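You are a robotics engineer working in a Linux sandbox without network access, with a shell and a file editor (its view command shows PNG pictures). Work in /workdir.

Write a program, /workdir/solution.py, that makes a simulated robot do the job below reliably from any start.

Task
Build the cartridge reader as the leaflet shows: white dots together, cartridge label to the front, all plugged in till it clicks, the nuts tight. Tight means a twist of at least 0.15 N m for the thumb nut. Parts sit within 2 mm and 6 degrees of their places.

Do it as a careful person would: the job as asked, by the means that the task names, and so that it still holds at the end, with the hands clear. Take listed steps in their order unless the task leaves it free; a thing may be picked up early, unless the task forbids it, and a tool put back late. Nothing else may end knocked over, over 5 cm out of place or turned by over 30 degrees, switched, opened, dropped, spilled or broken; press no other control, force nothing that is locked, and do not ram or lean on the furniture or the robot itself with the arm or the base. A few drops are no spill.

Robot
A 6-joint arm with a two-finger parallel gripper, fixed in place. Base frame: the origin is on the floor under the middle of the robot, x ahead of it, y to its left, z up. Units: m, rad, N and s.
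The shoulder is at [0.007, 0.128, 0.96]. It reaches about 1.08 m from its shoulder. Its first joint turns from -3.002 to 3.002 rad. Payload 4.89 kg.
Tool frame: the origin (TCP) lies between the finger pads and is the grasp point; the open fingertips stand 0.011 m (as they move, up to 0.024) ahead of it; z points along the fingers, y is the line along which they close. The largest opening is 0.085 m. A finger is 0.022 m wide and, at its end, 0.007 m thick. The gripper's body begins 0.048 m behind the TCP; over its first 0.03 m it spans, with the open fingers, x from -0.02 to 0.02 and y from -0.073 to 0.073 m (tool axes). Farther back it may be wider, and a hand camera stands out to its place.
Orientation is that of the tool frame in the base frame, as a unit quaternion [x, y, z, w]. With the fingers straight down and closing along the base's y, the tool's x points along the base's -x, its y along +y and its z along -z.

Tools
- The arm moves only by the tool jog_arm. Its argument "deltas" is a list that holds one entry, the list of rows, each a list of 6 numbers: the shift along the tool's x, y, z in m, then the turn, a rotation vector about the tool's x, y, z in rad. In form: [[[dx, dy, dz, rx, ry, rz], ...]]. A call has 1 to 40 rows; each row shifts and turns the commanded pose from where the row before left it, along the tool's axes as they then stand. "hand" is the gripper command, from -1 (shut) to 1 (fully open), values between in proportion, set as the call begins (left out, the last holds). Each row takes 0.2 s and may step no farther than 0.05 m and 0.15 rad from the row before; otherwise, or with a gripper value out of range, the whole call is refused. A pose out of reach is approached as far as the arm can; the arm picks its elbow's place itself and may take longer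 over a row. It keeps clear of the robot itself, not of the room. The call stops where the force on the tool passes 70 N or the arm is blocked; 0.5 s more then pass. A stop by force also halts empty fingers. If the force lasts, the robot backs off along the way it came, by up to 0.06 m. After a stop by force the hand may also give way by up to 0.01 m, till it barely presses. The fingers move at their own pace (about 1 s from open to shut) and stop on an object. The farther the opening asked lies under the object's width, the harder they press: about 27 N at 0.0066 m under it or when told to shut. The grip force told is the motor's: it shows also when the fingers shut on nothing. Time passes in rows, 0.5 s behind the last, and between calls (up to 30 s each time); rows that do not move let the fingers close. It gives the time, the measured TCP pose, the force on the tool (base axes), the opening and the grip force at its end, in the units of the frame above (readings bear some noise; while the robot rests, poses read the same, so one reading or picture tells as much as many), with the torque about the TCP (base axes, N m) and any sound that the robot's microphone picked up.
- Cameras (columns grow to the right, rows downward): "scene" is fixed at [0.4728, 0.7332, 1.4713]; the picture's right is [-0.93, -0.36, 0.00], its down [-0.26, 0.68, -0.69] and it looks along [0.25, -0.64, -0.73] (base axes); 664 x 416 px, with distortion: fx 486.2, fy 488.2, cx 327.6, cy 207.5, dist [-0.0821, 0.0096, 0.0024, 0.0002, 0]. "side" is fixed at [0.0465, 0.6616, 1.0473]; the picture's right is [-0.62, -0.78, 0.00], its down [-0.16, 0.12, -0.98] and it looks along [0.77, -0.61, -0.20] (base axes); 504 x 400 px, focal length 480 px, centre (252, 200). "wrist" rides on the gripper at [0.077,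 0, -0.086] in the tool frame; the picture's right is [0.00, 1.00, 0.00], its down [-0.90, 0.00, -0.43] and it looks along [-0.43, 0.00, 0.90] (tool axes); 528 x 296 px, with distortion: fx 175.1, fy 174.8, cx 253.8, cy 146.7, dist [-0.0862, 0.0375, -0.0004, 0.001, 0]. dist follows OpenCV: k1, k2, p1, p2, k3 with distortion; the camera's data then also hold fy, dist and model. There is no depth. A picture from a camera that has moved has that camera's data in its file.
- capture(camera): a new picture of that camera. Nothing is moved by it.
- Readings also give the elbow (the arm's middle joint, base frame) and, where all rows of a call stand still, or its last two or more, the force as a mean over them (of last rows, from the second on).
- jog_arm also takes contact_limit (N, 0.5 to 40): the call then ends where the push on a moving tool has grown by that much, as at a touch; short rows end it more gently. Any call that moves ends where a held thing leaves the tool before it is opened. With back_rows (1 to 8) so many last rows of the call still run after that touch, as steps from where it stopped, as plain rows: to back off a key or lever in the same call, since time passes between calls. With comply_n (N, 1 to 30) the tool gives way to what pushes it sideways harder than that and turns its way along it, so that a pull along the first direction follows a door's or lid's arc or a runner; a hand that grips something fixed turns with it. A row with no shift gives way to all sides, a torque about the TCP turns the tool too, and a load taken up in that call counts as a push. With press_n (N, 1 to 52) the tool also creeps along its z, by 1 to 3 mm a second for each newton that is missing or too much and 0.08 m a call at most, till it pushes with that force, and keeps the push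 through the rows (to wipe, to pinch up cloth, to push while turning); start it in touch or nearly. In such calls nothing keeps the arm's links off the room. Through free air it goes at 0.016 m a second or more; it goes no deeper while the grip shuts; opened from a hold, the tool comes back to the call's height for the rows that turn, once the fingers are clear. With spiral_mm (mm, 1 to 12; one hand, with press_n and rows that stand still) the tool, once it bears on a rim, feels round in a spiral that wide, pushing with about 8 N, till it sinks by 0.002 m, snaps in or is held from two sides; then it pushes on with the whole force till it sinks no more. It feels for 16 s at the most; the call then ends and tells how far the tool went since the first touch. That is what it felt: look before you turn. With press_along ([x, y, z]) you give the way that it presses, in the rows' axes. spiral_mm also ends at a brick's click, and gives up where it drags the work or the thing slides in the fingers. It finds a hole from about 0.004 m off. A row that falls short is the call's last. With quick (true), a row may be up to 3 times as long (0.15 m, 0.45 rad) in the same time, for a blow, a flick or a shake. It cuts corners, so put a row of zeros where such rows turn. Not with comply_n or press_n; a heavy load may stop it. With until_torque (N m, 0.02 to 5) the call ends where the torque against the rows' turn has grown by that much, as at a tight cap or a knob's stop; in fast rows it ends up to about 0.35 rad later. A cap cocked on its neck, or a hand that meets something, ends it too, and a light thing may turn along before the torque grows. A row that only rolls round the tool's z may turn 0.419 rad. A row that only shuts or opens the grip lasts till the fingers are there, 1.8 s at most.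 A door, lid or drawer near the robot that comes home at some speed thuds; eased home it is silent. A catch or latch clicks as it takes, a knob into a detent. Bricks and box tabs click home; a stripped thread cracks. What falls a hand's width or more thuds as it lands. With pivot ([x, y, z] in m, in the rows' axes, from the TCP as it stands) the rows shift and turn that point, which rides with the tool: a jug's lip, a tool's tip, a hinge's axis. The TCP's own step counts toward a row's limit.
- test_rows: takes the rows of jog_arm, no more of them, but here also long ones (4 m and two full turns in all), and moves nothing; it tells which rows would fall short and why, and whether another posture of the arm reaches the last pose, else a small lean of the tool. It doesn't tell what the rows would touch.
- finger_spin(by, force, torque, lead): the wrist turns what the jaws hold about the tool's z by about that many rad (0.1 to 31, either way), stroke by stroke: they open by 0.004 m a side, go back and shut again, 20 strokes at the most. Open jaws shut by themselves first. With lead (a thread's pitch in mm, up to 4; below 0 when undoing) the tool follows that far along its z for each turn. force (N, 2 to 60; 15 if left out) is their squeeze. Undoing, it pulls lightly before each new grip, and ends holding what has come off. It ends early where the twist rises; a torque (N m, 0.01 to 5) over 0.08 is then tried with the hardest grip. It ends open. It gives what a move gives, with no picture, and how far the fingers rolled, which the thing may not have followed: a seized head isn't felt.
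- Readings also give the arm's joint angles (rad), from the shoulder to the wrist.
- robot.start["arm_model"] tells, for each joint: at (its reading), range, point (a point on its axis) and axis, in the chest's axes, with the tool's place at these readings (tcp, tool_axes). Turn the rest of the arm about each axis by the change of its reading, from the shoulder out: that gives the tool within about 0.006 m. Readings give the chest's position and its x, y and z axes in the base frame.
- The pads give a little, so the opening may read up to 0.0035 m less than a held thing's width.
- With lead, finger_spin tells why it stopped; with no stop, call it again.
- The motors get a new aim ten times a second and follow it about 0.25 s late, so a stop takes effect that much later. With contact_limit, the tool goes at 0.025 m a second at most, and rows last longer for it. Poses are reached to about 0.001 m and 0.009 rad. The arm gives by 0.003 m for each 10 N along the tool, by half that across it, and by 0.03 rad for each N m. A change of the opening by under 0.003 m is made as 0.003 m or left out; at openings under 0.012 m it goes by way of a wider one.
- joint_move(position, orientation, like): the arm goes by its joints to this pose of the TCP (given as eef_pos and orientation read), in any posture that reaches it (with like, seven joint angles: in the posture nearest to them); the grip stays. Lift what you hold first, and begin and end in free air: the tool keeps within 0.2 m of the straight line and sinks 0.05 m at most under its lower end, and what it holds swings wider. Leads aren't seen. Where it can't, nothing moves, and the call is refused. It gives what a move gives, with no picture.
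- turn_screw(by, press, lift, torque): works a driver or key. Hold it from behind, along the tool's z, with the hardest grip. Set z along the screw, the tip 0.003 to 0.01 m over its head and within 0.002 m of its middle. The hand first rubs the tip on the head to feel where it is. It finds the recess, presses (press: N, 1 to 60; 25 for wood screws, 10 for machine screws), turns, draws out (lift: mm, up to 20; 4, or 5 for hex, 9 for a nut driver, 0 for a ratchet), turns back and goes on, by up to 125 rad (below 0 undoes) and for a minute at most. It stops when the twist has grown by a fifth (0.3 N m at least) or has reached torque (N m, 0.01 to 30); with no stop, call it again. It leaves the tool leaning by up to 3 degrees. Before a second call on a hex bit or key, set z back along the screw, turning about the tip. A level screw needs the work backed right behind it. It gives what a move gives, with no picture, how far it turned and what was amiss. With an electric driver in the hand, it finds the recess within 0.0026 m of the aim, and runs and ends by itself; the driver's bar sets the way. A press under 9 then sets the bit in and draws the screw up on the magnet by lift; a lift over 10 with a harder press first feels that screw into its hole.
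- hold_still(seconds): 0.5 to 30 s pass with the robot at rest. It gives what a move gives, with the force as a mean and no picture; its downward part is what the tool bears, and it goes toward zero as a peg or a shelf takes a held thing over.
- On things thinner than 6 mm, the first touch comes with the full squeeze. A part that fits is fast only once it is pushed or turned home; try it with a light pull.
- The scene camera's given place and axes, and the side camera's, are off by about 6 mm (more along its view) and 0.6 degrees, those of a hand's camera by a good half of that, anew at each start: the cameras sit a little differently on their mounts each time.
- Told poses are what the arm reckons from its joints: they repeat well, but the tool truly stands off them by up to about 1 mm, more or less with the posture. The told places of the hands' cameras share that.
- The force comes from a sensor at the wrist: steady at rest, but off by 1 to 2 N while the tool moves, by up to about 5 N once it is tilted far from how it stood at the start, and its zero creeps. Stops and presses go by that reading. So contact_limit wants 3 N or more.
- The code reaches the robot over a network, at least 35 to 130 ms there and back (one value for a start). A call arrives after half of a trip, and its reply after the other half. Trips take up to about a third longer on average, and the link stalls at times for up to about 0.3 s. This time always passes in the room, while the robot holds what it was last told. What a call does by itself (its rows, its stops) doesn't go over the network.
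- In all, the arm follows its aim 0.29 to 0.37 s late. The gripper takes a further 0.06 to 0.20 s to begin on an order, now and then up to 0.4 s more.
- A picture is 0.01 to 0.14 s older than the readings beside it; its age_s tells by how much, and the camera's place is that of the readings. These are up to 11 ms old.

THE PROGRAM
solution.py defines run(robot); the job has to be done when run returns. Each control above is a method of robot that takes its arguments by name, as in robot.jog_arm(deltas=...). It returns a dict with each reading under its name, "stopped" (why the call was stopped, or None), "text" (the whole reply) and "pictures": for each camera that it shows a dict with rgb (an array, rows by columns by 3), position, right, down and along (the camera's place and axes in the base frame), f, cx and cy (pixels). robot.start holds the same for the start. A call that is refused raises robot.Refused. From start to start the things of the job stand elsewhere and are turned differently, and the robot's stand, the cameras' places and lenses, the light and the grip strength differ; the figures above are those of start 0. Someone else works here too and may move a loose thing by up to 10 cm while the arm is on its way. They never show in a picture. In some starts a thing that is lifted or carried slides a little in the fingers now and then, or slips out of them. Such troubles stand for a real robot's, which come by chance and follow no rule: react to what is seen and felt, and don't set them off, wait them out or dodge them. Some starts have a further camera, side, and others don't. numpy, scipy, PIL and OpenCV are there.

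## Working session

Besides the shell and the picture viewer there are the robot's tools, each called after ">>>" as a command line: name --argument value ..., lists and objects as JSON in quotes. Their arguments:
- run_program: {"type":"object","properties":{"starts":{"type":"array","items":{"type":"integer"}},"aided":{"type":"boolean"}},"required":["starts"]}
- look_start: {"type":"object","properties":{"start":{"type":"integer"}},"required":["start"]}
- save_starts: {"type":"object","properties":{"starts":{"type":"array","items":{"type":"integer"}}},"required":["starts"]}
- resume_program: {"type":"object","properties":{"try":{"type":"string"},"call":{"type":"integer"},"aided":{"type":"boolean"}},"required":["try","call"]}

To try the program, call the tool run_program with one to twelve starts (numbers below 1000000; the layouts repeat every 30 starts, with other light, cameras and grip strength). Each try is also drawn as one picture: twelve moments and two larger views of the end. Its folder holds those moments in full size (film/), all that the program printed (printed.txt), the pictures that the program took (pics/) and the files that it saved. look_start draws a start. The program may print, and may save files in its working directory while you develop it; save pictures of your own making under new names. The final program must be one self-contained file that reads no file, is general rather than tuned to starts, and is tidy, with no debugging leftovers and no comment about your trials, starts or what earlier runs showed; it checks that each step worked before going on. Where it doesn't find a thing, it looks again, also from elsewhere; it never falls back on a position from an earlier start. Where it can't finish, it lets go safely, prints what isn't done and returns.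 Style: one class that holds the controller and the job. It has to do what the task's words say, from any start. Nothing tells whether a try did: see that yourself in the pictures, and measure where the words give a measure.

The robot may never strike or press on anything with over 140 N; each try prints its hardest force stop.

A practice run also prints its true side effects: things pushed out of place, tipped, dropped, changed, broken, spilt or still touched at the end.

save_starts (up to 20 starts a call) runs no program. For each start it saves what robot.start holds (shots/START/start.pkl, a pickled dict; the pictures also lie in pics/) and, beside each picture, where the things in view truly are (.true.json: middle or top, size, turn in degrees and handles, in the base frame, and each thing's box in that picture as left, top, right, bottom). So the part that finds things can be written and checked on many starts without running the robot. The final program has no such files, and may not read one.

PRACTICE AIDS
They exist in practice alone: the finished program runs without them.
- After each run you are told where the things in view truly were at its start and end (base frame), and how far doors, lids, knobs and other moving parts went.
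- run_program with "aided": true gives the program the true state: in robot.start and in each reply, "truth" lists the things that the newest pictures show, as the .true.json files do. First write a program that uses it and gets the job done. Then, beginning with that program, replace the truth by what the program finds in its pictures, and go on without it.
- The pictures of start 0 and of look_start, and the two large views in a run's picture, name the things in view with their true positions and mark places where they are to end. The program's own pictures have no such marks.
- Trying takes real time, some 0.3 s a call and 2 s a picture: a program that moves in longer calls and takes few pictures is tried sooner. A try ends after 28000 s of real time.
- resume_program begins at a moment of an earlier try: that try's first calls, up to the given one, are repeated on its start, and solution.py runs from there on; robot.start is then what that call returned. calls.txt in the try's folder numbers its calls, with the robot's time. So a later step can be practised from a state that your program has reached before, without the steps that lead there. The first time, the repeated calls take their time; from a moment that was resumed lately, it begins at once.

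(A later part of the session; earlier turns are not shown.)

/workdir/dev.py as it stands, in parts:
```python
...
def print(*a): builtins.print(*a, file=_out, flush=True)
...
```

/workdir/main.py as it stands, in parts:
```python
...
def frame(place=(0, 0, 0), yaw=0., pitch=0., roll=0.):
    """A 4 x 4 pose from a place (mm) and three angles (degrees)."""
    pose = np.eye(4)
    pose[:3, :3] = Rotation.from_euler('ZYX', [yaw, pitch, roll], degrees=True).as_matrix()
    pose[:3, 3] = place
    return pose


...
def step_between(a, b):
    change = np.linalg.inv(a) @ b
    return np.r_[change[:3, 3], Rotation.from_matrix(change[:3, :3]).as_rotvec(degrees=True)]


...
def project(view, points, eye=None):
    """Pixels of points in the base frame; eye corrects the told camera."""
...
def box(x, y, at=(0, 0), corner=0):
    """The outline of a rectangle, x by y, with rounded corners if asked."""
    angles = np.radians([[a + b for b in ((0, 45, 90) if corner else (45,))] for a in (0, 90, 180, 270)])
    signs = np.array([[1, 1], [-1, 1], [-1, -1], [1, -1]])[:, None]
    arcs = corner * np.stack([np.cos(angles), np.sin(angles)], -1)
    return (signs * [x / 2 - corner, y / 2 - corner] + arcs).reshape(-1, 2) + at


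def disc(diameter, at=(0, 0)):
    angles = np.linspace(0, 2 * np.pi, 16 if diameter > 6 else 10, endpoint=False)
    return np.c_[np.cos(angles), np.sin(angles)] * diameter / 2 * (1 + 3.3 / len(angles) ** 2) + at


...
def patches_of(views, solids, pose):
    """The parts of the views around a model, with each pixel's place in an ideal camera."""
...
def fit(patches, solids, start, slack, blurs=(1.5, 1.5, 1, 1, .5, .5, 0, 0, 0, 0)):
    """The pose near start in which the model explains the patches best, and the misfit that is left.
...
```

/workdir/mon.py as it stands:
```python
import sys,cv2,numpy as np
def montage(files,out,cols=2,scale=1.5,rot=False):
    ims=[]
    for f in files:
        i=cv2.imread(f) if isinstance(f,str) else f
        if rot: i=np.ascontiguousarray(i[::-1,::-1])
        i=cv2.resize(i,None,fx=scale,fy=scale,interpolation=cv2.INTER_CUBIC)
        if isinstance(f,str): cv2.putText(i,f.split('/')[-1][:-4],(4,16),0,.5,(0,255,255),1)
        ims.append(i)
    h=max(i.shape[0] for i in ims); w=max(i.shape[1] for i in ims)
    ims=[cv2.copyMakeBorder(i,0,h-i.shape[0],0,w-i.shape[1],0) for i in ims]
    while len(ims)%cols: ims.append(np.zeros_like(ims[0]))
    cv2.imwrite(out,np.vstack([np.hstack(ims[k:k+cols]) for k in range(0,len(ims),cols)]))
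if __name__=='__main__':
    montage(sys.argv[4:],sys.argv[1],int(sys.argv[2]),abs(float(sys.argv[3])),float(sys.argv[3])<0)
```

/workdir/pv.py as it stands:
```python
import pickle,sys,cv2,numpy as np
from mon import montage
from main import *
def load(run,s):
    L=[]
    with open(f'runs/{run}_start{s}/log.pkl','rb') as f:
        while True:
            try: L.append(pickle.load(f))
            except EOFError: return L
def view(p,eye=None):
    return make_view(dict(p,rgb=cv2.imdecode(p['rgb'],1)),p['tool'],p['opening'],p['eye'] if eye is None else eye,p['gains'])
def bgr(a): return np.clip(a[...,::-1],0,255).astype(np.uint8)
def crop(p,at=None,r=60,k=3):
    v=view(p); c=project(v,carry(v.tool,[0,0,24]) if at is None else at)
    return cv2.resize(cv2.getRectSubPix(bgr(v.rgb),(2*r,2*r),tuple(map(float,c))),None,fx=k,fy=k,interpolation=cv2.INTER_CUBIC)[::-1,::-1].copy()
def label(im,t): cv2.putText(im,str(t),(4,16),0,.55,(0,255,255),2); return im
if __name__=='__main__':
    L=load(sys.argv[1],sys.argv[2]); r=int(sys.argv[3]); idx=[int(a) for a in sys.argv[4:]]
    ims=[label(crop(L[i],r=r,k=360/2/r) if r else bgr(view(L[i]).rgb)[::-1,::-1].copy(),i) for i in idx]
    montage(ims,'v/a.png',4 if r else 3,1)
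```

View /workdir/v/a.png

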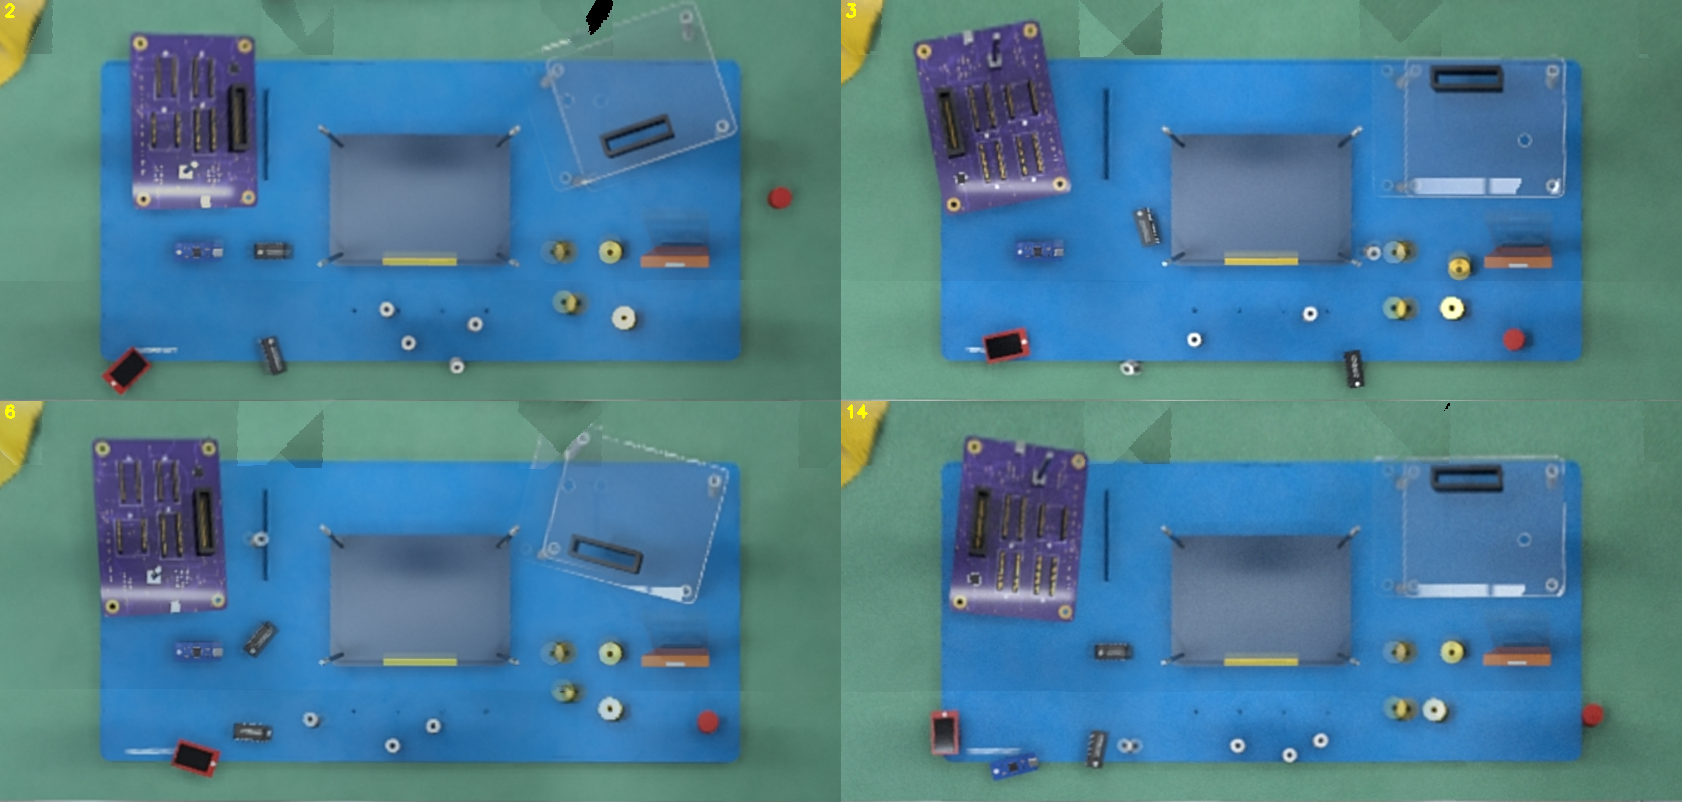

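```bash
cd /workdir && export OPENBLAS_NUM_THREADS=1 && cat > t11.py <<'EOF'
from pv import *
np.set_printoptions(suppress=True,precision=1)
ims=[]
for s in (2,3,6,14,23):
    L=load('020',s); eye=L[-1]['eye']; base=L[25]['base']
    for y in (66,22,-22,-66):
        p0=base@frame((-110,y,0))
        V=[view(p,eye) for p in L[16:40] if p['held'] is None and np.hypot(*(p['tool'][:2,3]-p0[:2,3]))<45 and p['tool'][2,3]<860]
        if len(V)<4: continue
        V=V[:4]
        best=None
        for h in (3,4,5,6,7,8):
          for d in (2,3):
            sol=[(disc(d),0,h)]
            r=fit(patches_of(V,[(disc(6),0,8)],p0),sol,p0,(3,3,0,0,0,0))
            if best is None or r.misfit<best[0]: best=(r.misfit,h,d,step_between(base,r.pose)[:2])
        print(s,y,best)
        if len(ims)<8: ims+=[cv2.resize(cv2.getRectSubPix(bgr(v.rgb),(30,30),tuple(map(float,project(v,p0[:3,3])))),None,fx=8,fy=8,interpolation=cv2.INTER_CUBIC) for v in V]
L=load('020',6); eye=L[-1]['eye']; base=L[25]['base']
for c in (155,277):
  for s in (6,14,23):
    L=load('020',s); eye=L[-1]['eye']; base=L[25]['base']
    p0=base@frame((68,c,0))
    V=[view(p,eye) for p in L[8:] if p['held'] is None and np.hypot(*(p['tool'][:2,3]-p0[:2,3]))<90 and p['tool'][2,3]<920]
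    if c==277: V=[view(p,eye) for p in L[56:] if p['held'] is None and np.hypot(*(p['tool'][:2,3]-p0[:2,3]))<190 and p['tool'][2,3]<920] if s!=6 else []
    if not V: continue
    best=None
    for w in (3,4,6):
      for l in (86,90):
        r=fit(patches_of(V[:6],[(box(96,8),0,7)],p0),[(box(l,w),0,7)],p0,(3,3,0,0,0,0))
        if best is None or r.misfit<best[0]: best=(r.misfit,w,l,step_between(base,r.pose)[:2])
    print('rib',s,len(V),best)
montage(ims,'v/a.png',4,1)
EOF
python t11.py
```

```text
2 66 (np.float32(21.763992), 3, 3, array([-109.9,   66. ]))
2 22 (np.float32(1084.786), 4, 3, array([-109.8,   22.8]))
3 -22 (np.float32(79.94857), 6, 3, array([-110.2,  -22. ]))
3 -66 (np.float32(270.06335), 5, 3, array([-110.,  -66.]))
14 22 (np.float32(42.477814), 3, 3, array([-109.9,   21.7]))
14 -66 (np.float32(44.351948), 5, 3, array([-109.8,  -66.3]))
23 22 (np.float32(318.5926), 4, 3, array([-110.1,   21.6]))
23 -22 (np.float32(24.76197), 3, 3, array([-110.2,  -22.7]))
23 -66 (np.float32(242.05682), 4, 3, array([-110.1,  -66.5]))
rib 6 30 (np.float32(3792.1995), 4, 90, array([ 65.2, 155.1]))
rib 14 21 (np.float32(2914.734), 3, 90, array([ 64.7, 155. ]))
rib 23 16 (np.float32(9061.67), 6, 90, array([ 68.5, 157.5]))
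rib 14 14 (np.float32(1061.9778), 3, 90, array([ 65.2, 275.7]))
rib 23 13 (np.float32(5243.305), 3, 90, array([ 64.6, 275.3]))
```

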